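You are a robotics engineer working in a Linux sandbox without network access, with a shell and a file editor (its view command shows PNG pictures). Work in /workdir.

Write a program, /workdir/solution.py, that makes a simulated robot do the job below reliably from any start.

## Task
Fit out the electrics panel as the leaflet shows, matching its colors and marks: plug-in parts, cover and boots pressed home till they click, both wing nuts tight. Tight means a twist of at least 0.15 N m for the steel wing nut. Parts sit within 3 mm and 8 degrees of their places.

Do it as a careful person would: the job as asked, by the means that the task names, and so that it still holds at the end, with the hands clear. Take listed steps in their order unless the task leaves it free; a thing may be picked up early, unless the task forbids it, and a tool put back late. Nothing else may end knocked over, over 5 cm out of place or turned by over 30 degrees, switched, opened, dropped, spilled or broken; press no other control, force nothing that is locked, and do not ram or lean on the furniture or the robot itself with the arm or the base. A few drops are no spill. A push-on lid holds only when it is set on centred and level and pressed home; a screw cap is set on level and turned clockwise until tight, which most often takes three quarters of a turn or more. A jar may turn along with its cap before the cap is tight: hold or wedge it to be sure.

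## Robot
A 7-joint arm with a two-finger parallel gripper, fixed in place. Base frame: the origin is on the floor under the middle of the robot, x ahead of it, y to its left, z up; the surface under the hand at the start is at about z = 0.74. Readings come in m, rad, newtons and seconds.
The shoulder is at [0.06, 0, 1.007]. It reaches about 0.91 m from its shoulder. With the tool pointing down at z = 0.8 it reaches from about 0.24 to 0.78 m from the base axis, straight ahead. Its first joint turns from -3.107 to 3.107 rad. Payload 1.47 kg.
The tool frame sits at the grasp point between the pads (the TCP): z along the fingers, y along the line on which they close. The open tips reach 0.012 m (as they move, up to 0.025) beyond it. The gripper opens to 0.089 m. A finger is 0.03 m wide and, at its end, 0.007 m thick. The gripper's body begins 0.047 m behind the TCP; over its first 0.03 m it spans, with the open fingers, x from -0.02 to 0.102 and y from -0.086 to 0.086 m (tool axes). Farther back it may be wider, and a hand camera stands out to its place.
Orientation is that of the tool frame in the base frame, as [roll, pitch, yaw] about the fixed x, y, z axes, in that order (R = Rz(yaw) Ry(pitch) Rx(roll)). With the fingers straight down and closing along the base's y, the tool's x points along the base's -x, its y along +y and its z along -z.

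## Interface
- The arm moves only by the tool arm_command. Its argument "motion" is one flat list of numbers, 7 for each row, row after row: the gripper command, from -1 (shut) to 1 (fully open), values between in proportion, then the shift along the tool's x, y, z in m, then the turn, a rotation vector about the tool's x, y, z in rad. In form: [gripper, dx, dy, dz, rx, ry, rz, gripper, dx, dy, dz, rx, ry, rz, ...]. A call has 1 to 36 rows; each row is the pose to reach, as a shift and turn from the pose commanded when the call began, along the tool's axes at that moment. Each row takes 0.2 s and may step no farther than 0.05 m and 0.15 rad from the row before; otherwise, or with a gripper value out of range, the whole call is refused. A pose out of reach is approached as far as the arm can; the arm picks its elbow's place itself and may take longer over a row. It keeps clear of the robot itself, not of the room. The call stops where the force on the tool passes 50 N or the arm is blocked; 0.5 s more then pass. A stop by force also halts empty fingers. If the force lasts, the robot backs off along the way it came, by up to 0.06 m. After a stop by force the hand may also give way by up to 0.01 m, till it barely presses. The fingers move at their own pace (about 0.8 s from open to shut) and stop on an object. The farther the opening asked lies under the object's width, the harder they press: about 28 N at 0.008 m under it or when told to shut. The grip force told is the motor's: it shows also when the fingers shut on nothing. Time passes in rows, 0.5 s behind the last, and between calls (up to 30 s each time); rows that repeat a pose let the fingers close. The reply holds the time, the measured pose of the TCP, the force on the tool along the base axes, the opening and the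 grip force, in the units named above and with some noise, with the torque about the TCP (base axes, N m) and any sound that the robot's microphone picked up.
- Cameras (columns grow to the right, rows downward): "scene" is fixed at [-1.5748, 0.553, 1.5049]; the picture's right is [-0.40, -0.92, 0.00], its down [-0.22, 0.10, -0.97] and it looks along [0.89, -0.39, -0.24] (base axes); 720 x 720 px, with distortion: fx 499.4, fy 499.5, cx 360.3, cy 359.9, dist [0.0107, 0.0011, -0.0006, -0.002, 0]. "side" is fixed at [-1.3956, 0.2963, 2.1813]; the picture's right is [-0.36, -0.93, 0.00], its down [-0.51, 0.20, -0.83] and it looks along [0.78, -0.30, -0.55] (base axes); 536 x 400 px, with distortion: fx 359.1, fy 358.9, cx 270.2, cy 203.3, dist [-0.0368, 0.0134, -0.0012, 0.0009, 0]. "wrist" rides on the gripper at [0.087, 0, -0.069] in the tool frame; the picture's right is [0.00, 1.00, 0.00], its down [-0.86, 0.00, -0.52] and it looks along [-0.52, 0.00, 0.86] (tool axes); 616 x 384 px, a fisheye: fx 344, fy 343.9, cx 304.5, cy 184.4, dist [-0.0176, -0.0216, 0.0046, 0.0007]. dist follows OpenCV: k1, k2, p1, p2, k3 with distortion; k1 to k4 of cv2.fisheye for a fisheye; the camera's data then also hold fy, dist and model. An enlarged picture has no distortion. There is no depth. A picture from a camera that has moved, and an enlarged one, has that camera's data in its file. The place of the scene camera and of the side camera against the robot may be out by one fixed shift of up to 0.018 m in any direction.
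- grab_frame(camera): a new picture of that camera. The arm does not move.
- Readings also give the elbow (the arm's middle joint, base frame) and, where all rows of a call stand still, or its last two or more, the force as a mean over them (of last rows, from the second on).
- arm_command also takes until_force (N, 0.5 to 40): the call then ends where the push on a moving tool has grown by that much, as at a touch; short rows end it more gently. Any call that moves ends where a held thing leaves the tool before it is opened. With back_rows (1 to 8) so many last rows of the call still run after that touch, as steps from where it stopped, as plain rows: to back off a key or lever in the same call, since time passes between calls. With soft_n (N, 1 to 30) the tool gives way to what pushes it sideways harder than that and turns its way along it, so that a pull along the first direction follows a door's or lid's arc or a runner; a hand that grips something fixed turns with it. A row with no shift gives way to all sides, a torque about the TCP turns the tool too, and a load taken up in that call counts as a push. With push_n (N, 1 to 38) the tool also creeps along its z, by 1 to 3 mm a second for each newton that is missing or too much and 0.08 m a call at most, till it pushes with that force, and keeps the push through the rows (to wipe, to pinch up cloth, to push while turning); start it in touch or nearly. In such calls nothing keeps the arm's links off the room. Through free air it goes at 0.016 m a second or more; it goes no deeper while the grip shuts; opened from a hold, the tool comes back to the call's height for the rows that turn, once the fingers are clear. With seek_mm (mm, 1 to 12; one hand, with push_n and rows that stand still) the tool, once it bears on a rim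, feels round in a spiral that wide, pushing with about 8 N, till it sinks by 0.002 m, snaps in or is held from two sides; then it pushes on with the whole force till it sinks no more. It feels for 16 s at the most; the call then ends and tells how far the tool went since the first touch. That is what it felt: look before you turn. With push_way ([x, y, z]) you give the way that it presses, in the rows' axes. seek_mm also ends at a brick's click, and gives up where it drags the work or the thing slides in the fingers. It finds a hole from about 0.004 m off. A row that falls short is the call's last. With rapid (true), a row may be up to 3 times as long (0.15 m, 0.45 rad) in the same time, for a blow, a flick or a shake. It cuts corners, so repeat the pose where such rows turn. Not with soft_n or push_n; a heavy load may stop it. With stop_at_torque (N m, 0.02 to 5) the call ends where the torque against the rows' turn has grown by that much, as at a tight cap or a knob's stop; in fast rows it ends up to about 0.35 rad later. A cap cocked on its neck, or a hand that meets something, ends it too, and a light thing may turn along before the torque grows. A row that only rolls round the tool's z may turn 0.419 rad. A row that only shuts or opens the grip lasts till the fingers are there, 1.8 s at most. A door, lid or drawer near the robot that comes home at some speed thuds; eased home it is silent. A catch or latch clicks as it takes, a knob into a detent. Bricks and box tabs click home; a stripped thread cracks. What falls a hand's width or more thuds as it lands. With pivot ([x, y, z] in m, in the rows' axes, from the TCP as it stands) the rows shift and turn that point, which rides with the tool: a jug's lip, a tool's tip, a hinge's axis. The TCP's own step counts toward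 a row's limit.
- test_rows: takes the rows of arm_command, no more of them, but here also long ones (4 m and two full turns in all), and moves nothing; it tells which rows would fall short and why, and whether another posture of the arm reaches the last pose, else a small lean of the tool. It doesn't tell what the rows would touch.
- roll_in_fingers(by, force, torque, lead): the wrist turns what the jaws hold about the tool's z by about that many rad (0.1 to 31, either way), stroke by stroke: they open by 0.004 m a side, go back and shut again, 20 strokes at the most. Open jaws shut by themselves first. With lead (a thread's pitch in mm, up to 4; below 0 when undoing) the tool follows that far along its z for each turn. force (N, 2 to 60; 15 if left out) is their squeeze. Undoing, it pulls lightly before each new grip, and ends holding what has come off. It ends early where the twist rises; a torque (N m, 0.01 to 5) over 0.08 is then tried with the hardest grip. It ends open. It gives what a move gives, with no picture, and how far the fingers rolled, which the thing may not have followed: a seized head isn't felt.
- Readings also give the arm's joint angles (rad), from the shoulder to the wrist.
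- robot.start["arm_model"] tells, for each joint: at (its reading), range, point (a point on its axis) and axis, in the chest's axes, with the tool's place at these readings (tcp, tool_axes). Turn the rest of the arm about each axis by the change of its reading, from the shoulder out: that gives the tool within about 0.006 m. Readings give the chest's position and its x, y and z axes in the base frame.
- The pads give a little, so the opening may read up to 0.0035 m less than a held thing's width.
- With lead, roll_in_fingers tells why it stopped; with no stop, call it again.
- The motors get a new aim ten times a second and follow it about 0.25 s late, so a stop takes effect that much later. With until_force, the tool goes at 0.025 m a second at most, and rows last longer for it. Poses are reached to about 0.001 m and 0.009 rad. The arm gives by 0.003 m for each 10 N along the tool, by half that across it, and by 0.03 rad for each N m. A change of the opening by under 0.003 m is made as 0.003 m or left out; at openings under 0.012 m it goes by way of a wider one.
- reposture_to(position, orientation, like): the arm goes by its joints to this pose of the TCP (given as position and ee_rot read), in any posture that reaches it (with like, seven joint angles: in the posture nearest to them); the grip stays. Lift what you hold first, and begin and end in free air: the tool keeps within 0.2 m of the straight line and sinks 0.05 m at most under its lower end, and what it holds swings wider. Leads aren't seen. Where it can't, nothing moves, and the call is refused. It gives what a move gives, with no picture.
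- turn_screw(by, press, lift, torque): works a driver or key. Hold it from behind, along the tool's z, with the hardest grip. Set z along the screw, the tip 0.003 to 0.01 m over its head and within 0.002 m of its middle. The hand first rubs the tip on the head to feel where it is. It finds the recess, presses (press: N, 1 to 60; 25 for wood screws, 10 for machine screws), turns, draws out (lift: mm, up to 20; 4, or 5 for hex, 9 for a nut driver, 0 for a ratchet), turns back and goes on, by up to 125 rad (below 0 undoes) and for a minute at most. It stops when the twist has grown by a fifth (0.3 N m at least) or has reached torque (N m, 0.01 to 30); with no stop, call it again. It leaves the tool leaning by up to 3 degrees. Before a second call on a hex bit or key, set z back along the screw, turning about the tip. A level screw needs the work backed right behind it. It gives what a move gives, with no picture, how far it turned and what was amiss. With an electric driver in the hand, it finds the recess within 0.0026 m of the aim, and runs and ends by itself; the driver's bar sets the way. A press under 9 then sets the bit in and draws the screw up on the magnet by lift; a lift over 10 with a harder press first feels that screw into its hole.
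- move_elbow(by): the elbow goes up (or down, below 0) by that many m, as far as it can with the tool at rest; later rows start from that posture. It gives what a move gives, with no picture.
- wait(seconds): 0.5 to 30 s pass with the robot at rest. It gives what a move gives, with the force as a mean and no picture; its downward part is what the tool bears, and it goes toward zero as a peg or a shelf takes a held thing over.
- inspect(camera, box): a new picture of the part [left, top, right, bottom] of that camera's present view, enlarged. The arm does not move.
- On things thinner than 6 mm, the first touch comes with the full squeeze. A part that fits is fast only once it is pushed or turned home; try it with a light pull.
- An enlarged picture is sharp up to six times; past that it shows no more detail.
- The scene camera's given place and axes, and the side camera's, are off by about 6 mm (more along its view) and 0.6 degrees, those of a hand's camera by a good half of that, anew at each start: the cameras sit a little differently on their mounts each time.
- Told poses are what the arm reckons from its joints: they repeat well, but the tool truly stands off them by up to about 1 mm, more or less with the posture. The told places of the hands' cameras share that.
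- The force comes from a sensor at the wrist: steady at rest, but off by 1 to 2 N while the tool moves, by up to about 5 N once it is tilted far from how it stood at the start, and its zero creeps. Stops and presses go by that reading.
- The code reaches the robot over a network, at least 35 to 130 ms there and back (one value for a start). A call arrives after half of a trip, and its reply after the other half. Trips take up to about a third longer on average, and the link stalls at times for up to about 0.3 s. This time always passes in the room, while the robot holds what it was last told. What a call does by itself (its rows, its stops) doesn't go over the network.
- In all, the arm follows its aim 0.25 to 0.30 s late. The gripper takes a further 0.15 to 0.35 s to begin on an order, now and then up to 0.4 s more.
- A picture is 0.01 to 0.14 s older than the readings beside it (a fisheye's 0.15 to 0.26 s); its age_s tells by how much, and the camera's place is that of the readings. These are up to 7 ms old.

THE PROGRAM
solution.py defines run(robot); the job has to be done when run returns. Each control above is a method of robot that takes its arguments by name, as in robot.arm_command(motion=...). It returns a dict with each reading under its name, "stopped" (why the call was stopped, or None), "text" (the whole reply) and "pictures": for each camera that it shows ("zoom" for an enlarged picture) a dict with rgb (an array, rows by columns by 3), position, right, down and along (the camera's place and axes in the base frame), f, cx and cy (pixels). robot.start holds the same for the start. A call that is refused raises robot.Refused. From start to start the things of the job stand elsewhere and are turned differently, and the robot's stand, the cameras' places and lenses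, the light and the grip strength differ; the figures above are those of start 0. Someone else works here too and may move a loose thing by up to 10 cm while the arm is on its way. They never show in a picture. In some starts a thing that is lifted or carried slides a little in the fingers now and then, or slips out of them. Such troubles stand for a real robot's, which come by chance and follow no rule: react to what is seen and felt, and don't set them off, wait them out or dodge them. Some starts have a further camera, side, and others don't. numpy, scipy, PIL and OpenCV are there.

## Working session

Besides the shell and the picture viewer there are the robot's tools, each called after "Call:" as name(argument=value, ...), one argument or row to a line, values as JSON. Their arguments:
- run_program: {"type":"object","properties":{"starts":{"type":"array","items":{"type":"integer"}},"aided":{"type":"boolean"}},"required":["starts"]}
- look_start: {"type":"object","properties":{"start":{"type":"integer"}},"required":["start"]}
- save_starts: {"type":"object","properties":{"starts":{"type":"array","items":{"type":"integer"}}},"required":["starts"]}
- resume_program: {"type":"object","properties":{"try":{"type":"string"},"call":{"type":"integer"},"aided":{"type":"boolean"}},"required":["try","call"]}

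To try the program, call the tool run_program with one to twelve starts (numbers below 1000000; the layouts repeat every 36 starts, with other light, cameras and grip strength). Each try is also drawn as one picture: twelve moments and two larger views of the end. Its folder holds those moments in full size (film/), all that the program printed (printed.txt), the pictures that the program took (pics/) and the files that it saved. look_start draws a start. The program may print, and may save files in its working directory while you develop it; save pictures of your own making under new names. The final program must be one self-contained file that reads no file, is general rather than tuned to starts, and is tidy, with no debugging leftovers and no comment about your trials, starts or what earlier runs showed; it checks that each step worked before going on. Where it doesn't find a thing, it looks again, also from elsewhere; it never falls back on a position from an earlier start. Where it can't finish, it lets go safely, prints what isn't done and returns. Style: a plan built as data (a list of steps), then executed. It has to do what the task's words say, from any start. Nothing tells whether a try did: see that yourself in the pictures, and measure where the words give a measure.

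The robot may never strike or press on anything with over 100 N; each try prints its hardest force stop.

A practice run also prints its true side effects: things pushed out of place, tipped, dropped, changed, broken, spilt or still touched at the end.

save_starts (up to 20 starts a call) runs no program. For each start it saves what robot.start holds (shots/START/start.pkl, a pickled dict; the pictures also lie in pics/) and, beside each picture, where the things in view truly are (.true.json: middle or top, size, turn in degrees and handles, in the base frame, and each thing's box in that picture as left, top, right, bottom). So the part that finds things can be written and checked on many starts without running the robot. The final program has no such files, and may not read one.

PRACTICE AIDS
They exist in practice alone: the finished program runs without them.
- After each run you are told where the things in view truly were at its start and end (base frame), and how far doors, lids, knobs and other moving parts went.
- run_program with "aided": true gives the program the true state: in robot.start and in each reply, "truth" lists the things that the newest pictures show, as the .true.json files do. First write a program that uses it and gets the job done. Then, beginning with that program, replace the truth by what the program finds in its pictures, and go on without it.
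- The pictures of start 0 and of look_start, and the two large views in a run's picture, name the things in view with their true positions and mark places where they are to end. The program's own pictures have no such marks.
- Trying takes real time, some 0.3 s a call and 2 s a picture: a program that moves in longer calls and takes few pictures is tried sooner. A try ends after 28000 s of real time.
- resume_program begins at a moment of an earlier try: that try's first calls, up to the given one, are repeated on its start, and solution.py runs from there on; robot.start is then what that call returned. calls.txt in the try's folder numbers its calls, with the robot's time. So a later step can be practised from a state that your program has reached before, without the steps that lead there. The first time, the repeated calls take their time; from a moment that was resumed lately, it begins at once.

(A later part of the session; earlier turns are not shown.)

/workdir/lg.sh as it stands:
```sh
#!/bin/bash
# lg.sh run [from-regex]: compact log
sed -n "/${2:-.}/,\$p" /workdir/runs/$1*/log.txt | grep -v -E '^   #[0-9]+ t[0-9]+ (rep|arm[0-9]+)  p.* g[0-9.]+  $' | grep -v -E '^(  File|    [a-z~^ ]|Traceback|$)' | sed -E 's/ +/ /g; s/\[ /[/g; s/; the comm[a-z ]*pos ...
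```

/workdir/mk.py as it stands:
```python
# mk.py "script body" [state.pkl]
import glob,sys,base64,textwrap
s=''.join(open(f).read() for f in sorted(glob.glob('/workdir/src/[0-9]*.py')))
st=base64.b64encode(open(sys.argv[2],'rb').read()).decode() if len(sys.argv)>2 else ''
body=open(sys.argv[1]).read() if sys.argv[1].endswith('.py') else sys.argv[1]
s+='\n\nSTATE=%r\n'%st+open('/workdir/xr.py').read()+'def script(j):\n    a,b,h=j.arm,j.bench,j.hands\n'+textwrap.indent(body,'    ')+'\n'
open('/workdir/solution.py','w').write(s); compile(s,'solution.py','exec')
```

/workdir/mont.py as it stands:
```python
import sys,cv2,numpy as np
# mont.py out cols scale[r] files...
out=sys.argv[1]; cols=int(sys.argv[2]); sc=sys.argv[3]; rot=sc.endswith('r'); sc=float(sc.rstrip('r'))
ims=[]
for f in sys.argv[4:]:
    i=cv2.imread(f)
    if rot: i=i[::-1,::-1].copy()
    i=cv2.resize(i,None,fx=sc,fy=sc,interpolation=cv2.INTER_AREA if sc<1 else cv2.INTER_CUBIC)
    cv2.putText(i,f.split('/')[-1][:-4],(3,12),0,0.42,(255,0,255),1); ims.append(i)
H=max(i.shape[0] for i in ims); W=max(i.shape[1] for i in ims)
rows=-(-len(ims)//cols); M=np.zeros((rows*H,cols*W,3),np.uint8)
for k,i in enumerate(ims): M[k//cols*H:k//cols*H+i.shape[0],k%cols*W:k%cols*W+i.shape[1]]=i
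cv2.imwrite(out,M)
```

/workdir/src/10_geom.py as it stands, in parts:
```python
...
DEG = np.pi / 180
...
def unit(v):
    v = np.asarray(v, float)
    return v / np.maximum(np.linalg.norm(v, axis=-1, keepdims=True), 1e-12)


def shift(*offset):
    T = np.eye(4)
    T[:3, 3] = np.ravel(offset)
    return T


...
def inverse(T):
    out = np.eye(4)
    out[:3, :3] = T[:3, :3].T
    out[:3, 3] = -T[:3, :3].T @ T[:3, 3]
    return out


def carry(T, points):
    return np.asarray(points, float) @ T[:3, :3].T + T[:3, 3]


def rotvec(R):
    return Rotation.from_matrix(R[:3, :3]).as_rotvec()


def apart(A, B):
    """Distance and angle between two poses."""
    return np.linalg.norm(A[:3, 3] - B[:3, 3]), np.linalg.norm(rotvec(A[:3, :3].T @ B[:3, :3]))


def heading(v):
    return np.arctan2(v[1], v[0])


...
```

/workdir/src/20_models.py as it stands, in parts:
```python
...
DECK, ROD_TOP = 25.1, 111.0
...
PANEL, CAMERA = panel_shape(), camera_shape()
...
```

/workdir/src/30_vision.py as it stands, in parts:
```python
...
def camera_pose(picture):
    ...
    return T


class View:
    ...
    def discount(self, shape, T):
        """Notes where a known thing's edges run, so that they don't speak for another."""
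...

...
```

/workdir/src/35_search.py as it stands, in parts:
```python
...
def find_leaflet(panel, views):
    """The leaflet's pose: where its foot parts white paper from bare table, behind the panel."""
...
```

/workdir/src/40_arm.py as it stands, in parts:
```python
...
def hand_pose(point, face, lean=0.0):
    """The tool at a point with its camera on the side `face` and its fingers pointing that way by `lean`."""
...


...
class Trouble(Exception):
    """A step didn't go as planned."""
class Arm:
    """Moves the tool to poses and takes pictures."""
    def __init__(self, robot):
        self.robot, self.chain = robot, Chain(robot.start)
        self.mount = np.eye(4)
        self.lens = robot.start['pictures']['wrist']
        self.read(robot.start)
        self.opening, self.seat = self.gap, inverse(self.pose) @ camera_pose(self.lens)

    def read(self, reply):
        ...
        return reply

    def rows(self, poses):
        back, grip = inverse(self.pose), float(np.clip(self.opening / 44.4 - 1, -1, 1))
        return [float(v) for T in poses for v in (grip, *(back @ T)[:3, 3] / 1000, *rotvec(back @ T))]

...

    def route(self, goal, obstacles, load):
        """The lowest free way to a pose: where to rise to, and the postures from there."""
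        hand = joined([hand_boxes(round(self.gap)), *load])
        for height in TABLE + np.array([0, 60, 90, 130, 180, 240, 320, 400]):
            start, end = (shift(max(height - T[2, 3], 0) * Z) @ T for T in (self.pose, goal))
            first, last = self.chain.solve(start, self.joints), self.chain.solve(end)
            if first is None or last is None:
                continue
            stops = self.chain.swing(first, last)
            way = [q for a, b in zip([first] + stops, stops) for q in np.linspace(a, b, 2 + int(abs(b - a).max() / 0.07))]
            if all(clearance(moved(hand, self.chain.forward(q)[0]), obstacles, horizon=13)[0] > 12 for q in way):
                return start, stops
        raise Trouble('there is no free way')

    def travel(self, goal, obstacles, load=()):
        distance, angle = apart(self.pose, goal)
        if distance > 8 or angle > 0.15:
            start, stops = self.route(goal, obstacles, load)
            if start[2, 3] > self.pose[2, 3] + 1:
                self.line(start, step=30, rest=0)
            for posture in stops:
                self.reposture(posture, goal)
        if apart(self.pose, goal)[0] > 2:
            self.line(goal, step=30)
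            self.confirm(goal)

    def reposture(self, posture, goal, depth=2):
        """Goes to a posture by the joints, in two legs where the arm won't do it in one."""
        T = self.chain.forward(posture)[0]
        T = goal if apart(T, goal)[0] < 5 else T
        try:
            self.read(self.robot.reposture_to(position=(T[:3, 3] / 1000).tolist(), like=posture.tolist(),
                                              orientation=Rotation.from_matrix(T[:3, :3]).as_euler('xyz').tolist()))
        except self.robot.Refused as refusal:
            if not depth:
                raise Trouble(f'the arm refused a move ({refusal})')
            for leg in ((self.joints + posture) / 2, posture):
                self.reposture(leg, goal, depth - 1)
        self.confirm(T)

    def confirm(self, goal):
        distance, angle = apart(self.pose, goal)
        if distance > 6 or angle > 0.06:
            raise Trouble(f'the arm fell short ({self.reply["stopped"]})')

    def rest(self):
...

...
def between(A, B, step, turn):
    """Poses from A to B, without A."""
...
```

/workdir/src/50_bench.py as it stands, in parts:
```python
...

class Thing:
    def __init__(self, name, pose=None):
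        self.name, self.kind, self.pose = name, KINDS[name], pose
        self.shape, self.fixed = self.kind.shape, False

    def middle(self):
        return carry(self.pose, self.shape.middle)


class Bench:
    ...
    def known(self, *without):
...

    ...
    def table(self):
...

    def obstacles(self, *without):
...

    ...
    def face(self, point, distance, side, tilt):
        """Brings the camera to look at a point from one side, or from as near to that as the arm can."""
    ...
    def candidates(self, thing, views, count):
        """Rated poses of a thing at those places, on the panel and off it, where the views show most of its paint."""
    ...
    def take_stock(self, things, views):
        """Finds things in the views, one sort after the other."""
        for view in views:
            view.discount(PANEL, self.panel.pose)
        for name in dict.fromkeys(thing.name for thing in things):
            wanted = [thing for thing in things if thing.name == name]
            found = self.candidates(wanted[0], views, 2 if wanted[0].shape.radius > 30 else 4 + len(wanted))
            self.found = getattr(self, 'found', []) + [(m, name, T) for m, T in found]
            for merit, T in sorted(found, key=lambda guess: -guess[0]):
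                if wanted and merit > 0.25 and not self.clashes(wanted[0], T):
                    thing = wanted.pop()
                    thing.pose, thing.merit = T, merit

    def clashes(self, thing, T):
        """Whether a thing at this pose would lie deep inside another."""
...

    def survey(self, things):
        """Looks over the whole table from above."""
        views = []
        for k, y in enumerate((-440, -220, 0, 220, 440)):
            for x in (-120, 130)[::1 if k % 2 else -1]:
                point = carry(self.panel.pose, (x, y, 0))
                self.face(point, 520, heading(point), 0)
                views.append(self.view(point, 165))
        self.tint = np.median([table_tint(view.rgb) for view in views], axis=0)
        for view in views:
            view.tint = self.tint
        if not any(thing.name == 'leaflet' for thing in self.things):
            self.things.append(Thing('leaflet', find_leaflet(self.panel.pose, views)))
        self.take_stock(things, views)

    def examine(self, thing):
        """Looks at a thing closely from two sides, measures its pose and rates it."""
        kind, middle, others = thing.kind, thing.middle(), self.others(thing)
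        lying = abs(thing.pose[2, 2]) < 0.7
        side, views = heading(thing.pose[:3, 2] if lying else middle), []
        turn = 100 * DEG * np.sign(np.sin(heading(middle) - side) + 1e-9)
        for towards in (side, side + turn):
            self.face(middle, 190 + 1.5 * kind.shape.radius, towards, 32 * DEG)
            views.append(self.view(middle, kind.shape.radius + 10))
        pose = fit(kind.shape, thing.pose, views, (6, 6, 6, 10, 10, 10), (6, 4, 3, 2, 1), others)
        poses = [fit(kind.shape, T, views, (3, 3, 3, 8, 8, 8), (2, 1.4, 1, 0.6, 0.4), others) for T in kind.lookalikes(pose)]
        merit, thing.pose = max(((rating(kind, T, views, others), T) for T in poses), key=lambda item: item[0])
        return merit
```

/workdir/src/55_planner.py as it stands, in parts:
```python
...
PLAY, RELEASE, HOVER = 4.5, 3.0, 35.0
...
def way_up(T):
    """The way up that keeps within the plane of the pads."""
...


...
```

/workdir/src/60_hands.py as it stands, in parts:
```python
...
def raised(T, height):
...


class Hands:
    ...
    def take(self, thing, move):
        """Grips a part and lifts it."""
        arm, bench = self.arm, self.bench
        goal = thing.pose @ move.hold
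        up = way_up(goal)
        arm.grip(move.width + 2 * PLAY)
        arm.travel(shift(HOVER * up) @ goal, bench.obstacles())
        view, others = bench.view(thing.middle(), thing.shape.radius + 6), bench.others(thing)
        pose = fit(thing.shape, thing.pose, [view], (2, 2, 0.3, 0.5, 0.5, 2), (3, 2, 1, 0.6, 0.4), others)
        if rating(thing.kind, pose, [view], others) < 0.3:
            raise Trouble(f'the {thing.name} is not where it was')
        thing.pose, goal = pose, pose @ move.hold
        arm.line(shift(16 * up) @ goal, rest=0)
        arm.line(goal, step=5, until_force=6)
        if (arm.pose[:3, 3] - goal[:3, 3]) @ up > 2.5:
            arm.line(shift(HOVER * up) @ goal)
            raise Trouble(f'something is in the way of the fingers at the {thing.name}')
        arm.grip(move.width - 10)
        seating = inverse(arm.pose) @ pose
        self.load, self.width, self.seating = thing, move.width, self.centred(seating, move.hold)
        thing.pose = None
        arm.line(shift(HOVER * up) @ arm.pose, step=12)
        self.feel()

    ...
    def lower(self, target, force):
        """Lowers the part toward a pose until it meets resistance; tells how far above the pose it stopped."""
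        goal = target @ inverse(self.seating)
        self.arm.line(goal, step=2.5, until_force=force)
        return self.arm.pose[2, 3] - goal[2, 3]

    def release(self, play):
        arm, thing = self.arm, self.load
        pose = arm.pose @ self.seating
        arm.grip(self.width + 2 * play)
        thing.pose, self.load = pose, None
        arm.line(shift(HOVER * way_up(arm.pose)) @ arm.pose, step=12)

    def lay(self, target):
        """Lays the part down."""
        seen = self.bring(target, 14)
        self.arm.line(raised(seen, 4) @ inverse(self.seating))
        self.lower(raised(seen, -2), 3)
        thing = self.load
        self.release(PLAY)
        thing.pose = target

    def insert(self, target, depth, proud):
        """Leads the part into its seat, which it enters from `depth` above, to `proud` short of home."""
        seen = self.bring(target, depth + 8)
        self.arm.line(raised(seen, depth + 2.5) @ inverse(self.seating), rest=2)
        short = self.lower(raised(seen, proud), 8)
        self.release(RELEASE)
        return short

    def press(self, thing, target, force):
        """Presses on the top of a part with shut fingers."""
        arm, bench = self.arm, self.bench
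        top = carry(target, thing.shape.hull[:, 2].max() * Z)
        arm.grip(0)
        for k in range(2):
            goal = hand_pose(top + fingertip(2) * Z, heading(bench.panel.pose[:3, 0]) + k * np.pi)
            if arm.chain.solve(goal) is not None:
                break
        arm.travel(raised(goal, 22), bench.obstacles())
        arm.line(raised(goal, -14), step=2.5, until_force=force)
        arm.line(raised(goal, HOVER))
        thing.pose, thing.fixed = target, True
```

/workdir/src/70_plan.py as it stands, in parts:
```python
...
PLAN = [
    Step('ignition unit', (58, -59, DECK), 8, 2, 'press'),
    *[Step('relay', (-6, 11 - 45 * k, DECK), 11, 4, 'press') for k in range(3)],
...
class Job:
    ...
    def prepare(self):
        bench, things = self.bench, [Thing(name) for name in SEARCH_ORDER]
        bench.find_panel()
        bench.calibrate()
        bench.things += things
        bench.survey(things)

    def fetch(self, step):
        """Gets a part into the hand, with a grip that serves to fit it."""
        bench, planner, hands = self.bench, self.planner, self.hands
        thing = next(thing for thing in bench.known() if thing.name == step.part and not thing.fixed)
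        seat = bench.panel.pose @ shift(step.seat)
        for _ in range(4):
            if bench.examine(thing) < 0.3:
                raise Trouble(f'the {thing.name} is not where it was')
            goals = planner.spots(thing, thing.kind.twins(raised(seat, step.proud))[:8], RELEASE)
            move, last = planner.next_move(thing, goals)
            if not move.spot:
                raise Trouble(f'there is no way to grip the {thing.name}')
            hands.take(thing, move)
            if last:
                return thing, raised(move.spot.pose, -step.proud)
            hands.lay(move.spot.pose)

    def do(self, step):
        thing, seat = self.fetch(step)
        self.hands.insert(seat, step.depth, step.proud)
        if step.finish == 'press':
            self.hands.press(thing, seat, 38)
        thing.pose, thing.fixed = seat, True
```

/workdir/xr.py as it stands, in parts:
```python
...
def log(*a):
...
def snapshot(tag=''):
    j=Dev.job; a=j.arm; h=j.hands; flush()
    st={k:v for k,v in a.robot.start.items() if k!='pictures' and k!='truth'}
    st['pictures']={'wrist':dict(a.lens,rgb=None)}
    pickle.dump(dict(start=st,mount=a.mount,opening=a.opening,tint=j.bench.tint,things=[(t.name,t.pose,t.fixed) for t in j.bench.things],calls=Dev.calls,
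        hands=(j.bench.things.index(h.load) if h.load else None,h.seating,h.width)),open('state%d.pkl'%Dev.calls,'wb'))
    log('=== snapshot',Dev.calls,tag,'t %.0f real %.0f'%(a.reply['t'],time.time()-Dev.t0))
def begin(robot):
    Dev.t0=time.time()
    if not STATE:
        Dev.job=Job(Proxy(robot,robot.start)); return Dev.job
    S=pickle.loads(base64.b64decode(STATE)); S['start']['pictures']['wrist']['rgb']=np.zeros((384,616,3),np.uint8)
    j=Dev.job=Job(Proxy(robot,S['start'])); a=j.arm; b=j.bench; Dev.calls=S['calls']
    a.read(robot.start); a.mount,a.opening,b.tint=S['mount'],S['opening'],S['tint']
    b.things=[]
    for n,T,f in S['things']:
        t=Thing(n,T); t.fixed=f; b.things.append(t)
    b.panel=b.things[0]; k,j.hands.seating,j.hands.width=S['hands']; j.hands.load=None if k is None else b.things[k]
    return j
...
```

```bash
cd /workdir && cat > e1.py <<'E'
R=a.robot.r
def go(d,rows=1,rest=0,waits=1,**k):
    global aim
    T=shift(d)@aim; back=inverse(aim)
    P=between(aim,T,np.linalg.norm(d)/rows+1e-6,1)+[T]*rest
    a.read(R.arm_command(motion=[float(v) for Q in P for v in (-0.2,*(back@Q)[:3,3]/1000,*rotvec(back@Q))],**k)); aim=T
    out=[a.pose[:3,3]-aim[:3,3]]
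    for _ in range(waits): a.read(R.wait(seconds=0.5)); out.append(a.pose[:3,3]-aim[:3,3])
    log(d,rows,rest,k or '',*[o.round(1) for o in out],(rotvec(a.pose@inverse(aim))/DEG).round(1))
global aim
aim=hand_pose(carry(b.panel.pose,(-62,-60,130)),-90*DEG,-30*DEG)
a.travel(aim,b.obstacles()); a.rest(); log(a.pose[:3,3]-aim[:3,3])
go((0,0,-35),2,1,3); go((0,0,-6),1,1,2); go((0,0,-6),3,0,2,until_force=8)
for d in [(0.5,0,0)]*4+[(-0.5,0,0)]*4+[(0,0.5,0)]*4+[(0,-0.5,0)]*4+[(0,0,-2)]*3+[(0,0,2)]*3+[(0,0,-2)]*2: go(d)
go((0,0,30),1,0,2);go((0,0,-30),1,0,2);go((0,0,30),3,0,2);go((0,0,-30),6,0,2)
E
python3 mk.py e1.py runs/016_start1/state115.pkl; sed -n '112,118p' runs/016_start1/calls.txt
```

```text
112 185.9 s reposture_to
113 187.2 s arm_command
114 191.1 s arm_command
115 192.4 s arm_command
116 195.2 s reposture_to
117 196.3 s wait
118 196.4 s inspect
```

Call:
resume_program(
  try="016_start1",
  call=115,
)

```text
start 1: the program ran to its end; ended at 270 s after 72 calls; force stops 0; side effects: none; picture: runs/017_start1/film.png
truly, at the start (base frame, m): battery pad middle [0.507, 0.358, 0.758], turned -92.0 degrees; small battery middle [0.563, 0.208, 0.786], turned -113.0 degrees; hold-down bar middle [0.504, 0.292, 0.758], turned -92.0 degrees; steel wing nut middle [0.309, 0.287, 0.746], turned 128.0 degrees; red terminal boot middle [0.396, 0.163, 0.747], turned 134.0 degrees; steel wing nut middle [0.299, 0.011, 0.746], turned 117.0 degrees; black terminal boot middle [0.33, 0.398, 0.747], turned -21.0 degrees; beige fuse middle [0.634, -0.175, 0.743], turned 16.0 degrees; red fuse middle [0.481, -0.365, 0.743], turned 152.0 degrees; blue fuse middle [0.423, -0.449, 0.743], turned -61.0 degrees; yellow fuse middle [0.29, -0.052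, 0.743], turned 4.0 degrees; white fuse middle [0.374, -0.133, 0.749], turned -142.0 degrees; green fuse middle [0.504, -0.165, 0.749], turned -115.0 degrees; relay middle [0.398, -0.276, 0.754], turned 54.0 degrees; relay middle [0.573, -0.24, 0.754], turned -140.0 degrees; relay middle [0.371, -0.514, 0.754], turned 125.0 degrees
truly, at the end (base frame, m): battery pad middle [0.507, 0.358, 0.758], turned -92.0 degrees; small battery middle [0.563, 0.208, 0.786], turned -113.0 degrees; hold-down bar middle [0.504, 0.292, 0.758], turned -92.0 degrees; steel wing nut middle [0.309, 0.287, 0.746], turned 128.0 degrees; red terminal boot middle [0.396, 0.163, 0.747], turned 134.0 degrees; steel wing nut middle [0.299, 0.011, 0.746], turned 117.0 degrees; black terminal boot middle [0.33, 0.398, 0.747], turned -21.0 degrees; yellow fuse middle [0.29, -0.052, 0.743], turned 4.0 degrees; white fuse middle [0.374, -0.133, 0.749], turned -142.0 degrees; green fuse middle [0.504, -0.165, 0.749], turned -115.0 degrees; relay middle [0.464, -0.022, 0.773], turned -90.0 degrees; relay middle [0.573, -0.24, 0.754], turned -140.0 degrees; relay middle [0.371, -0.514, 0.754], turned 125.0 degrees; flasher middle [0.38, -0.37, 0.755], turned -50.0 degrees; ignition unit middle [0.528, -0.092, 0.772], turned -90.0 degrees; fuse cover middle [0.657, -0.327, 0.752], turned 65.0 degrees
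```

```bash
cd /workdir && grep -v '#' runs/017_start1/log.txt | sed -E 's/ +/ /g'
```

```text
[ 0.05 -0.38 -0.17]
(0, 0, -35) 2 1 [0. 0. 0.1] [0. 0.1 0.1] [0. 0.1 0.1] [0. 0.1 0.1] [-0.1 -0. 0.1]
(0, 0, -6) 1 1 [ 0.2 -0.1 -0.5] [ 0.2 -0.1 -0.3] [ 0.2 -0.1 -0.3] [-0.1 -0. 0.1]
(0, 0, -6) 3 0 {'until_force': 8} [ 0.2 0.1 -0.1] [ 0.2 0.2 -0.1] [ 0.2 0.2 -0.1] [-0.1 -0. 0.1]
(0.5, 0, 0) 1 0 [-0.3 0.2 -0.1] [-0.3 0.2 -0.1] [-0.1 -0. 0.1]
(0.5, 0, 0) 1 0 [ 0.2 0.4 -0.3] [ 0.2 0.3 -0.2] [-0.1 -0. 0.1]
(0.5, 0, 0) 1 0 [-0.3 0.3 -0.2] [-0.3 0.3 -0.2] [-0.1 -0. 0.1]
(0.5, 0, 0) 1 0 [ 0.2 0.5 -0.4] [ 0.2 0.4 -0.3] [-0.1 -0. 0.1]
(-0.5, 0, 0) 1 0 [-0.5 0.2 -0.4] [-0.5 0.2 -0.4] [-0.1 -0. 0.1]
(-0.5, 0, 0) 1 0 [ 0. 0.2 -0.4] [ 0. 0.2 -0.4] [-0.1 -0. 0.1]
(-0.5, 0, 0) 1 0 [-0.3 0.1 -0.3] [-0.3 0.2 -0.3] [-0.1 -0. 0.1]
(-0.5, 0, 0) 1 0 [ 0.2 0.2 -0.3] [ 0.2 0.2 -0.3] [-0.1 -0. 0.1]
(0, 0.5, 0) 1 0 [ 0.2 -0.3 -0.3] [ 0.2 -0.3 -0.3] [-0.1 -0. 0.1]
(0, 0.5, 0) 1 0 [ 0. 0.4 -0.4] [-0.1 0.3 -0.4] [-0.1 -0. 0.1]
(0, 0.5, 0) 1 0 [-0.1 -0.2 -0.4] [-0.1 -0.2 -0.4] [-0.1 -0. 0.1]
(0, 0.5, 0) 1 0 [-0.1 -0.7 -0.4] [-0.1 -0.7 -0.4] [-0.1 -0. 0.1]
(0, -0.5, 0) 1 0 [-0.1 -0.2 -0.4] [-0.1 -0.2 -0.4] [-0.1 -0. 0.1]
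(0, -0.5, 0) 1 0 [-0.1 0.3 -0.4] [-0.1 0.3 -0.4] [-0.1 -0. 0.1]
(0, -0.5, 0) 1 0 [ 0. -0.4 -0.4] [ 0. -0.3 -0.4] [-0.2 -0. 0.1]
(0, -0.5, 0) 1 0 [ 0. 0.2 -0.4] [ 0. 0.2 -0.4] [-0.1 -0. 0.1]
(0, 0, -2) 1 0 [ 0.1 0.2 -0.4] [ 0.1 0.1 -0.2] [-0.2 -0. 0.1]
(0, 0, -2) 1 0 [0. 0.2 0.1] [-0.1 0.2 -0.1] [-0.1 -0. 0.1]
(0, 0, -2) 1 0 [0.1 0.1 0.7] [0.1 0.1 0.8] [-0.1 -0. 0.1]
(0, 0, 2) 1 0 [-0.1 0.1 -0.3] [ 0. 0.1 -0.3] [-0.1 -0. 0.1]
(0, 0, 2) 1 0 [ 0.2 0. -0.1] [ 0.1 0. -0.3] [-0.1 -0. 0.1]
(0, 0, 2) 1 0 [0.3 0.1 0.2] [ 0.2 0.2 -0.1] [-0.1 -0. 0.1]
(0, 0, -2) 1 0 [ 0. 0.4 -0.2] [0.1 0.3 0. ] [-0.1 -0. 0.1]
(0, 0, -2) 1 0 [ 0.1 0.6 -0.3] [ 0. 0.5 -0.1] [-0.1 -0. 0.1]
(0, 0, 30) 1 0 [ 0. -0.4 0.2] [ 0. -0.2 -0.3] [ 0. -0.2 -0.2] [-0.1 -0. 0.1]
(0, 0, -30) 1 0 [-0.7 -0.1 -0.3] [-0.4 -0.2 0. ] [-0.4 -0.2 -0.1] [-0.1 -0. 0.1]
(0, 0, 30) 3 0 [-0.2 -0.3 0.4] [-0.2 -0.2 0.1] [-0.2 -0.2 0.1] [-0.1 -0. 0.1]
(0, 0, -30) 6 0 [-0.1 0.2 -0.3] [-0.1 0. 0. ] [-0.1 0. -0.1] [-0.1 -0. 0.1]
=== snapshot 117 end t 270 real 58
```

```bash
cd /workdir
python3 - <<'E'
s=open('src/40_arm.py').read()
s=s.replace("        self.opening, self.seat = self.gap, inverse(self.pose) @ camera_pose(self.lens)","        self.aim, self.opening, self.seat = self.pose, self.gap, inverse(self.pose) @ camera_pose(self.lens)")
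old=s[s.index("    def rows(self"):s.index("    def route(")]
s=s.replace(old,'''    def heard(self):
        return ' '.join(line for line in self.reply['text'].splitlines() if line.startswith('heard'))

    def send(self, poses, **options):
        """Goes through poses; tells whether it came to the end of them."""
        grip = float(np.clip(self.opening / 44.4 - 1, -1, 1))
        for first in range(0, len(poses), 36):
            rows = [inverse(self.aim) @ T for T in poses[first:first + 36]]
            motion = [float(value) for T in rows for value in (grip, *T[:3, 3] / 1000, *rotvec(T))]
            self.read(self.robot.arm_command(motion=motion, **options))
            if self.reply['stopped']:
                self.aim = self.pose
                return False
            self.aim = self.aim @ rows[-1]
        return True

    def line(self, goal, step=20.0, turn=0.1, rest=0, **options):
        return self.send(between(self.aim, goal, step, turn) + [goal] * rest, **options)

    def touch(self, goal, force, step=2.5):
        """Goes straight toward a pose until something resists; tells how far short of it the tool is."""
        way = unit(goal[:3, 3] - self.aim[:3, 3])
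        arrived = self.line(goal, step, until_force=force)
        short = (goal[:3, 3] - self.pose[:3, 3]) @ way
        self.aim = goal if arrived else shift(-short * way) @ goal
        return short

    def grip(self, opening):
        if opening != self.opening:
            self.opening = opening
            self.send([self.aim] * 2)

''')
s=s.replace("for T in (self.pose, goal))","for T in (self.aim, goal))")
s=s.replace("distance, angle = apart(self.pose, goal)\n        if distance > 8","distance, angle = apart(self.aim, goal)\n        if distance > 8")
s=s.replace("if start[2, 3] > self.pose[2, 3] + 1:\n                self.line(start, step=30, rest=0)","if start[2, 3] > self.aim[2, 3] + 1:\n                self.line(start, step=30)")
s=s.replace("        if apart(self.pose, goal)[0] > 2:\n","        if not np.allclose(self.aim, goal, atol=1e-3):\n")
s=s.replace("""                self.reposture(leg, goal, depth - 1)
        self.confirm(T)""","""                self.reposture(leg, goal, depth - 1)
        self.aim = T
        self.confirm(T)""")
s=s.replace("""        if distance > 6 or angle > 0.06:
""","""        if distance > 6 or angle > 0.06:
            self.aim = self.pose
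""")
open('src/40_arm.py','w').write(s)

s=open('src/60_hands.py').read()
s=s.replace('''        arm.line(shift(16 * up) @ goal, rest=0)
        arm.line(goal, step=5, until_force=6)
        if (arm.pose[:3, 3] - goal[:3, 3]) @ up > 2.5:
''','''        arm.line(shift((HOVER - 8) * up) @ goal)
        if arm.touch(goal, 6, step=5) > 2.5:
''')
s=s.replace("thing.pose = None\n        arm.line(shift(HOVER * up) @ arm.pose, step=12)","thing.lose()\n        arm.line(shift(HOVER * up) @ arm.aim, step=12)")
s=s.replace('''        goal = target @ inverse(self.seating)
        self.arm.line(goal, step=2.5, until_force=force)
        return self.arm.pose[2, 3] - goal[2, 3]
''','''        return self.arm.touch(target @ inverse(self.seating), force)
''')
s=s.replace("arm.line(shift(HOVER * way_up(arm.pose)) @ arm.pose, step=12)","arm.line(shift(HOVER * way_up(arm.aim)) @ arm.aim, step=12)")
s=s.replace("@ inverse(self.seating), rest=2)","@ inverse(self.seating))")
s=s.replace("arm.line(raised(goal, -14), step=2.5, until_force=force)","arm.touch(raised(goal, -16), force)")
open('src/60_hands.py','w').write(s)

s=open('src/50_bench.py').read()
s=s.replace('''        self.shape, self.fixed = self.kind.shape, False
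''','''        self.shape, self.fixed, self.whereabouts = self.kind.shape, False, None

    def lose(self):
        if self.pose is not None:
            self.whereabouts, self.pose = self.middle(), None
''')
s+='''
    def search(self, thing, point):
        """Looks for a thing round a point."""
        views = []
        for turn in (-70, 70):
            self.face(point, 450, heading(point) + turn * DEG, 14 * DEG)
            views.append(self.view(point, 135 + thing.shape.radius))
            views[-1].discount(PANEL, self.panel.pose)
        return self.try_out(thing, self.candidates(thing, views, 4))

    def try_out(self, thing, candidates):
        """Looks closely at the likeliest candidates until one is the thing."""
        for merit, T in sorted(candidates, key=lambda guess: -guess[0])[:3]:
            if merit > 0.25 and not self.clashes(thing, T):
                thing.pose = T
                if self.examine(thing) > SURE:
                    return True
                thing.pose = None
        return False

    def locate(self, thing):
        """Makes sure of where a thing lies: where it was, near there, or anywhere on the table."""
        if thing.pose is not None and self.examine(thing) > SURE:
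            return
        thing.lose()
        if thing.whereabouts is not None and self.search(thing, np.r_[thing.whereabouts[:2], self.table()]):
            return
        if not self.try_out(thing, self.candidates(thing, self.overlook(), 8)):
            raise Trouble(f'the {thing.name} is nowhere to be seen')
'''
old=s[s.index("    def survey(self"):s.index("    def examine(self")]
s=s.replace(old,'''    def overlook(self):
        """Pictures of the whole table from above."""
        views = []
        for k, y in enumerate((-440, -220, 0, 220, 440)):
            for x in (-120, 130)[::1 if k % 2 else -1]:
                point = carry(self.panel.pose, (x, y, 0))
                self.face(point, 520, heading(point), 0)
                views.append(self.view(point, 165))
                views[-1].discount(PANEL, self.panel.pose)
        return views

    def survey(self, things):
        views = self.overlook()
        self.tint = np.median([view.tint for view in views], axis=0)
        for view in views:
            view.tint = self.tint
        self.things += [Thing('leaflet', find_leaflet(self.panel.pose, views)), *things]
        self.take_stock(things, views)

''')
s=s.replace('''        for view in views:
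            view.discount(PANEL, self.panel.pose)
        for name in''','''        for name in''')
s=s.replace("class Thing:","SURE = 0.42\n\n\nclass Thing:")
open('src/50_bench.py','w').write(s)

s=open('src/70_plan.py').read()
s=s.replace("        bench.things += things\n","")
s=s.replace("for thing in bench.known() if thing.name == step.part","for thing in bench.things if thing.name == step.part")
s=s.replace('''            if bench.examine(thing) < 0.3:
                raise Trouble(f'the {thing.name} is not where it was')
''','''            bench.locate(thing)
''')
s=s.replace('''        thing, seat = self.fetch(step)
''','''        for _ in range(3):
            try:
                thing, seat = self.fetch(step)
                break
            except Trouble as trouble:
                print(trouble)
                if self.hands.load:
                    raise
''')
s=s.replace("(58, -59, DECK), 8, 2","(58, -59, DECK), 7.5, 2")
open('src/70_plan.py','w').write(s)
s=open('src/60_hands.py').read()
s=s.replace("""< 0.3:
            raise Trouble(f'the {thing.name} is not where it was')""","""< 0.3:
            thing.lose()
            raise Trouble(f'the {thing.name} is not where it was')""")
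open('src/60_hands.py','w').write(s)
s=open('xr.py').read()
s=s.replace("a.read(robot.start); a.mount","a.read(robot.start); a.aim=S.get('aim',a.pose); a.mount").replace("opening=a.opening,","opening=a.opening,aim=a.aim,")
open('xr.py','w').write(s)
E
python3 mk.py "steps(j,[2,3,4,5,6])" runs/016_start1/state115.pkl
```

```text
(no output)
```

Call:
resume_program(
  try="016_start1",
  call=115,
)

```text
start 1: the program ran to its end; ended at 577 s after 266 calls; force stops 0; side effects: none; picture: runs/018_start1/film.png
truly, at the start (base frame, m): battery pad middle [0.507, 0.358, 0.758], turned -92.0 degrees; small battery middle [0.563, 0.208, 0.786], turned -113.0 degrees; hold-down bar middle [0.504, 0.292, 0.758], turned -92.0 degrees; steel wing nut middle [0.309, 0.287, 0.746], turned 128.0 degrees; red terminal boot middle [0.396, 0.163, 0.747], turned 134.0 degrees; steel wing nut middle [0.299, 0.011, 0.746], turned 117.0 degrees; black terminal boot middle [0.33, 0.398, 0.747], turned -21.0 degrees; beige fuse middle [0.634, -0.175, 0.743], turned 16.0 degrees; red fuse middle [0.481, -0.365, 0.743], turned 152.0 degrees; blue fuse middle [0.423, -0.449, 0.743], turned -61.0 degrees; yellow fuse middle [0.29, -0.052, 0.743], turned 4.0 degrees; white fuse middle [0.374, -0.133, 0.749], turned -142.0 degrees; green fuse middle [0.504, -0.165, 0.749], turned -115.0 degrees; relay middle [0.398, -0.276, 0.754], turned 54.0 degrees; relay middle [0.573, -0.24, 0.754], turned -140.0 degrees; relay middle [0.371, -0.514, 0.754], turned 125.0 degrees
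truly, at the end (base frame, m): battery pad middle [0.507, 0.358, 0.758], turned -92.0 degrees; small battery middle [0.563, 0.208, 0.786], turned -113.0 degrees; hold-down bar middle [0.504, 0.292, 0.758], turned -92.0 degrees; steel wing nut middle [0.309, 0.287, 0.746], turned 128.0 degrees; red terminal boot middle [0.396, 0.163, 0.747], turned 134.0 degrees; steel wing nut middle [0.299, 0.011, 0.746], turned 117.0 degrees; black terminal boot middle [0.33, 0.398, 0.747], turned -21.0 degrees; red fuse middle [0.408, -0.067, 0.773], turned -90.0 degrees; blue fuse middle [0.423, -0.449, 0.743], turned -61.0 degrees; white fuse middle [0.374, -0.133, 0.749], turned -142.0 degrees; green fuse middle [0.409, -0.051, 0.769], turned -90.0 degrees; relay middle [0.464, -0.022, 0.773], turned -90.0 degrees; relay middle [0.464, -0.067, 0.773], turned -90.0 degrees; relay middle [0.464, -0.112, 0.773], turned -90.0 degrees; flasher middle [0.464, -0.157, 0.776], turned -90.0 degrees; ignition unit middle [0.528, -0.092, 0.772], turned -90.0 degrees
the relay is not where it was
there is no way to grip the green fuse
there is no way to grip the green fuse
```

```bash
cd /workdir && ./lg.sh 018
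```

```text
examine(relay p=[98.32 -211.25 13.59] r=[-90.69 -0.69 -49.44]) -> 0.78 now relay p=[97.77 -211.71 13.57] r=[-89.82 0.25 -49.48] cpu0.5
next_move(relay p=[97.77 -211.71 13.57] r=[-89.82 0.25 -49.48], [1]) -> (move 2.7 w28 -> L70u p=[-6. -34. 29.1] r=[0. 0. 0.], True) cpu0.1
take TROUBLE the relay is not where it was
examine(relay p=[127.32 -303.42 12.87] r=[-90.4 -0.05 -56.89]) -> 0.76 now relay p=[126.97 -303.45 13.32] r=[-89.35 0.32 -57.33] cpu0.5
search(relay, [573.45 -240.13 740.08]) -> True cpu6.4
next_move(relay p=[126.97 -303.45 13.32] r=[-89.35 0.32 -57.33], [1]) -> (move 3.4 w36 -> L0 p=[54.5 -52.94 59.05] r=[-90. 0. -150.], False) cpu0.4
 #145 t238 arm6 {'until_force': 6} p[131.5 -296.5 26.4] F[-0.2 0.2 0.4] M[-0.03 -0.02 0.01] g44.8 
take(relay p=[126.97 -303.45 13.32] r=[-89.35 0.32 -57.33], move 3.4 w36 -> L0 p=[54.5 -52.94 59.05] r=[-90. 0. -150.]) -> None pick L1 cpu0.2
bring(p=[54.5 -52.94 59.05] r=[-90. 0. -150.], 14) -> p=[54.15 -52.82 59.4 ] r=[-89.83 -0.08 -150.03] in-hand change p=[-0.74 0.02 -0.26] r=[-0.29 1.37 0.13] cpu0.6
 #154 t249 arm3 {'until_force': 3} p[59.6 -57.5 73.2] F[-0.1 0.1 0.7] M[0. -0.01 0. ] g36.1 row 3: FORCE 
lower(p=[54.15 -52.82 57.4 ] r=[-89.83 -0.08 -150.03], 3) -> 2.87 cpu0.0
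lay(p=[54.5 -52.94 59.05] r=[-90. 0. -150.]) -> None cpu0.6
examine(relay p=[54.5 -52.94 59.05] r=[-90. 0. -150.]) -> 0.74 now relay p=[54.22 -52.76 59.34] r=[-90.18 0.25 -150.05] cpu0.5
next_move(relay p=[54.22 -52.76 59.34] r=[-90.18 0.25 -150.05], [1]) -> (move 2.7 w28 -> L20d p=[-6. -34. 29.1] r=[0. 0. 0.], True) cpu0.0
 #170 t270 arm6 {'until_force': 6} p[67.3 -75.5 70.9] F[-0.4 0. 0.8] M[-0.09 -0.07 -0.05] g37.2 
take(relay p=[54.22 -52.76 59.34] r=[-90.18 0.25 -150.05], move 2.7 w28 -> L20d p=[-6. -34. 29.1] r=[0. 0. 0.]) -> None pick L70u cpu0.2
 REFUSED reposture_to it found no way there; nothing moved
bring(p=[-6. -34. 25.1] r=[0. 0. 0.], 19) -> p=[-6.11 -34.14 25.14] r=[-0.08 0.08 -0.01] in-hand change p=[-0.21 -0.38 0.06] r=[-0.14 -0.14 -0.01] cpu0.7
 #181 t286 arm4 {'until_force': 8} p[-6.7 -45.5 59.3] F[-0.5 0.2 0.6] M[0. -0.01 0. ] g28.0 row 4: FORCE 
lower(p=[-6.1 -34.14 29.14] r=[-0.08 0.08 -0.01], 8) -> 3.47 cpu0.0
insert(p=[-6. -34. 25.1] r=[0. 0. 0.], 11, 4) -> 3.47 cpu0.8
 #188 t298 arm16 {'until_force': 38} p[-5.2 -34.4 75.1] F[-0.8 0. 1.5] M[0.02 -0.02 0.01] g0.0 row 15: FORCE heard: snap
press(relay p=[-6.43 -33.8 32.6 ] r=[-0.19 0.2 0.27], p=[-6. -34. 25.1] r=[0. 0. 0.], 38) -> None cpu0.0
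=== snapshot 189 after step 2 relay t 299 real 126
examine(relay p=[-102.9 -476.05 12.86] r=[-90.64 0.26 -144.48]) -> 0.78 now relay p=[-102.86 -476.17 13.13] r=[-90.03 0.08 -144.71] cpu0.4
next_move(relay p=[-102.86 -476.17 13.13] r=[-90.03 0.08 -144.71], [1]) -> (move 2.7 w28 -> L70u p=[-6. -79. 29.1] r=[0. 0. 0.], True) cpu0.0
 #202 t319 arm6 {'until_force': 6} p[-90.7 -494.1 30.2] F[-0.4 0. 0.4] M[-0.01 -0.06 0. ] g36.7 
take(relay p=[-102.86 -476.17 13.13] r=[-90.03 0.08 -144.71], move 2.7 w28 -> L70u p=[-6. -79. 29.1] r=[0. 0. 0.]) -> None pick L20d cpu0.1
bring(p=[-6. -79. 25.1] r=[0. 0. 0.], 19) -> p=[-6.02 -78.96 25.32] r=[-0.06 0.13 0.05] in-hand change p=[-0.28 0.01 0.18] r=[-0.07 -0.67 0.08] cpu0.6
 #213 t333 arm4 {'until_force': 8} p[-6.7 -96.9 54.4] F[-0.3 -0.1 -0.1] M[-0.12 0.01 -0.03] g28.0 row 4: FORCE 
lower(p=[-6.02 -78.96 29.32] r=[-0.06 0.13 0.05], 8) -> 2.88 cpu0.0
insert(p=[-6. -79. 25.1] r=[0. 0. 0.], 11, 4) -> 2.88 cpu0.6
 #221 t348 arm16 {'until_force': 38} p[-5.9 -78.7 75.3] F[-0.6 0.4 1.8] M[0.02 0. 0. ] g0.0 row 16: FORCE heard: snap
press(relay p=[-6.79 -79.08 32.22] r=[0.03 0.08 0.1 ], p=[-6. -79. 25.1] r=[0. 0. 0.], 38) -> None cpu0.0
=== snapshot 222 after step 3 relay t 349 real 184
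examine(flasher p=[-95.83 -329.11 14.26] r=[-93.05 0.32 -143.01]) -> 0.77 now flasher p=[-95.74 -329.16 14.03] r=[-91.41 0.04 -144.33] cpu0.6
next_move(flasher p=[-95.74 -329.16 14.03] r=[-91.41 0.04 -144.33], [1]) -> (move 2.2 w30 -> L70u p=[-6. -124. 29.1] r=[0. 0. 0.], True) cpu0.1
 #235 t368 arm6 {'until_force': 6} p[-83.7 -346.2 31.5] F[-0.5 0. 0.4] M[-0.01 -0.07 -0.02] g38.9 
take(flasher p=[-95.74 -329.16 14.03] r=[-91.41 0.04 -144.33], move 2.2 w30 -> L70u p=[-6. -124. 29.1] r=[0. 0. 0.]) -> None pick L21d cpu0.1
 REFUSED reposture_to it found no way there; nothing moved
bring(p=[-6. -124. 25.1] r=[0. 0. 0.], 19) -> p=[-5.97 -123.9 25.37] r=[-0.01 0.1 0.06] in-hand change p=[-0.26 0.32 0.13] r=[0.17 -0.94 0.47] cpu0.7
 #246 t382 arm4 {'until_force': 8} p[-6.6 -142.3 50.8] F[-0.3 0. 0.5] M[-0.11 -0.01 -0.05] g30.0 
lower(p=[-5.96 -123.9 29.37] r=[-0.01 0.1 0.06], 8) -> -0.16 cpu0.0
insert(p=[-6. -124. 25.1] r=[0. 0. 0.], 11, 4) -> -0.16 cpu0.7
 #254 t397 arm16 {'until_force': 38} p[-6.1 -124.6 80.3] F[-0.9 0.4 2.2] M[-0.01 -0.01 0.02] g0.0 row 16: FORCE heard: snap
press(flasher p=[-6.15 -124.15 29.16] r=[-0.19 0.07 -0.02], p=[-6. -124. 25.1] r=[0. 0. 0.], 38) -> None cpu0.0
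=== snapshot 255 after step 4 flasher t 398 real 236
examine(green fuse p=[32.75 -134.28 8.04] r=[90.98 0.38 154.07]) -> 0.76 now green fuse p=[32.4 -134.6 7.61] r=[90.08 -0.66 154.13] cpu0.3
next_move(green fuse p=[32.4 -134.6 7.61] r=[90.08 -0.66 154.13], [2]) -> (NO MOVE, False) cpu2.0
examine(green fuse p=[32.4 -134.6 7.61] r=[90.08 -0.66 154.13]) -> 0.74 now green fuse p=[32.39 -134.46 8.08] r=[90.27 -1.79 153.37] cpu0.3
next_move(green fuse p=[32.39 -134.46 8.08] r=[90.27 -1.79 153.37], [2]) -> (NO MOVE, False) cpu2.0
examine(green fuse p=[32.39 -134.46 8.08] r=[90.27 -1.79 153.37]) -> 0.73 now green fuse p=[32.45 -134.56 7.92] r=[89.95 -0.39 154.39] cpu0.4
next_move(green fuse p=[32.45 -134.56 7.92] r=[89.95 -0.39 154.39], [2]) -> (move 4.4 w19 -> L0 p=[-67.19 -109.34 27.63] r=[90. 0. -45.], False) cpu0.7
 #280 t434 arm6 {'until_force': 6} p[38.9 -134.7 30.7] F[0. -0.1 0.2] M[0.02 0. 0.01] g28.0 
take(green fuse p=[32.45 -134.56 7.92] r=[89.95 -0.39 154.39], move 4.4 w19 -> L0 p=[-67.19 -109.34 27.63] r=[90. 0. -45.]) -> None pick L0 cpu0.2
bring(p=[-67.19 -109.34 27.63] r=[90. 0. -45.], 14) -> p=[-67.39 -109.36 27.63] r=[89.99 -0.03 -45.01] in-hand change p=[-0.26 0.37 -0.11] r=[0.09 1. 0.03] cpu0.7
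 #290 t448 arm3 {'until_force': 3} p[-74.8 -106.9 51.1] F[-0.1 -0.2 0.1] M[-0.02 0. 0. ] g18.8 row 3: FORCE 
lower(p=[-67.39 -109.36 25.63] r=[89.99 -0.03 -45.01], 3) -> 2.66 cpu0.0
lay(p=[-67.19 -109.34 27.63] r=[90. 0. -45.]) -> None cpu0.7
examine(green fuse p=[-67.19 -109.34 27.63] r=[90. 0. -45.]) -> 0.65 now green fuse p=[-67.3 -109.58 28.4 ] r=[89.97 -0.52 -45.25] cpu0.4
next_move(green fuse p=[-67.3 -109.58 28.4 ] r=[89.97 -0.52 -45.25], [2]) -> (move 2.5 w19 -> L60u p=[-62. -12. 27.1] r=[0. 0. 180.], True) cpu0.0
 #304 t469 arm6 {'until_force': 6} p[-86.1 -127.7 41.9] F[-0.3 -0.2 0.5] M[0. 0. 0.] g28.0 
take(green fuse p=[-67.3 -109.58 28.4 ] r=[89.97 -0.52 -45.25], move 2.5 w19 -> L60u p=[-62. -12. 27.1] r=[0. 0. 180.]) -> None pick L30d cpu0.2
 REFUSED reposture_to it found no way there; nothing moved
bring(p=[-62. -12. 25.1] r=[0. 0. 180.], 14.60) -> p=[-62.1 -11.75 25.14] r=[0.03 -0.07 -179.98] in-hand change p=[0.32 0. 0.21] r=[-0.06 -1.79 0.06] cpu0.6
 #315 t484 arm3 {'until_force': 8} p[-61.5 -27.3 56.7] F[-0.1 0.3 1.9] M[-0.06 -0.01 -0.01] g18.8 row 3: FORCE 
lower(p=[-62.09 -11.76 27.14] r=[0.03 -0.07 -179.98], 8) -> 3.97 cpu0.0
insert(p=[-62. -12. 25.1] r=[0. 0. 180.], 6.60, 2) -> 3.97 cpu0.6
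 #322 t498 arm16 {'until_force': 38} p[-61.3 -12.2 54.8] F[-8.3 2. 25. ] M[-0.03 0.33 0. ] g0.0 
press(green fuse p=[-61.48 -12.51 31.09] r=[0.11 -0.07 179.94], p=[-62. -12. 25.1] r=[0. 0. 180.], 38) -> None cpu0.0
=== snapshot 323 after step 5 green fuse t 500 real 349
examine(red fuse p=[9.1 -330.55 1.66] r=[94.66 -0.19 62. ]) -> 0.76 now red fuse p=[8.46 -330.71 2.22] r=[89.8 -0.47 61.7 ] cpu0.3
next_move(red fuse p=[8.46 -330.71 2.22] r=[89.8 -0.47 61.7 ], [2]) -> (move 1.3 w19 -> L0 p=[-67.19 -109.34 27.63] r=[90. 0. -45.], False) cpu0.2
 #335 t518 arm6 {'until_force': 6} p[15.2 -335.3 25.8] F[0. 0.1 0.2] M[-0.01 0. 0.02] g28.0 
take(red fuse p=[8.46 -330.71 2.22] r=[89.8 -0.47 61.7 ], move 1.3 w19 -> L0 p=[-67.19 -109.34 27.63] r=[90. 0. -45.]) -> None pick L1 cpu0.1
bring(p=[-67.19 -109.34 27.63] r=[90. 0. -45.], 14) -> p=[-67.04 -110.35 27.62] r=[89.96 0.1 -45.04] in-hand change p=[-0.77 -0.16 -0.64] r=[-0.03 0.43 0.11] cpu0.6
 #345 t530 arm3 {'until_force': 3} p[-73.3 -116.9 51.9] F[-0.1 0.2 0. ] M[-0.03 -0.02 0.01] g18.8 row 3: FORCE 
lower(p=[-67.04 -110.34 25.62] r=[89.96 0.1 -45.04], 3) -> 3.45 cpu0.0
lay(p=[-67.19 -109.34 27.63] r=[90. 0. -45.]) -> None cpu0.7
examine(red fuse p=[-67.19 -109.34 27.63] r=[90. 0. -45.]) -> 0.70 now red fuse p=[-66.51 -110.3 28.06] r=[89.33 -0.34 -44.9 ] cpu0.3
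next_move(red fuse p=[-66.51 -110.3 28.06] r=[89.33 -0.34 -44.9 ], [2]) -> (move 2.6 w19 -> L60u p=[-62. -31. 27.1] r=[0. 0. 180.], True) cpu0.0
 #358 t546 arm6 {'until_force': 6} p[-85.6 -129. 43.1] F[-0.1 0.2 0.3] M[-0.04 0. 0. ] g28.0 
take(red fuse p=[-66.51 -110.3 28.06] r=[89.33 -0.34 -44.9 ], move 2.6 w19 -> L60u p=[-62. -31. 27.1] r=[0. 0. 180.]) -> None pick L29d cpu0.2
 REFUSED reposture_to it found no way there; nothing moved
bring(p=[-62. -31. 25.1] r=[0. 0. 180.], 14.60) -> p=[-62.25 -30.62 25.06] r=[0.01 -0.03 -180. ] in-hand change p=[0.32 0.01 0.33] r=[-0.02 -2.62 0.02] cpu0.6
 #369 t561 arm3 {'until_force': 8} p[-62. -47.1 56.7] F[-0.3 0.3 1.1] M[-0.05 0. -0.02] g18.8 row 3: FORCE 
lower(p=[-62.25 -30.62 27.06] r=[0.01 -0.03 -180. ], 8) -> 3.38 cpu0.0
insert(p=[-62. -31. 25.1] r=[0. 0. 180.], 6.60, 2) -> 3.38 cpu0.6
 #376 t576 arm16 {'until_force': 38} p[-54.9 -37.6 66.7] F[-1.9 -0.6 4.1] M[-0.04 0.05 0.02] g0.0 row 16: FORCE 
press(red fuse p=[-62. -30.67 30.43] r=[0.01 -0.08 179.82], p=[-62. -31. 25.1] r=[0. 0. 180.], 38) -> None cpu0.0
=== snapshot 377 after step 6 red fuse t 577 real 439
=== snapshot 377 end t 577 real 439
```

```bash
cd /workdir && cd runs/018_start1 && ls v0[23]*.jpg | tr '\n' ' '; python3 ../../mont.py ../../m.png 4 0.62 $(ls v0*.jpg | awk '$0>"v0284"' | head -16)
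```

```text
v0200.jpg v0210.jpg v0211.jpg v0225.jpg v0228.jpg v0233.jpg v0243.jpg v0244.jpg v0258.jpg v0261.jpg v0264.jpg v0267.jpg v0270.jpg v0273.jpg v0278.jpg v0287.jpg v0288.jpg v0295.jpg v0298.jpg v0302.jpg v0312.jpg v0313.jpg v0326.jpg v0329.jpg v0333.jpg v0342.jpg v0343.jpg v0350.jpg v0353.jpg v0356.jpg v0366.jpg v0367.jpg 
```

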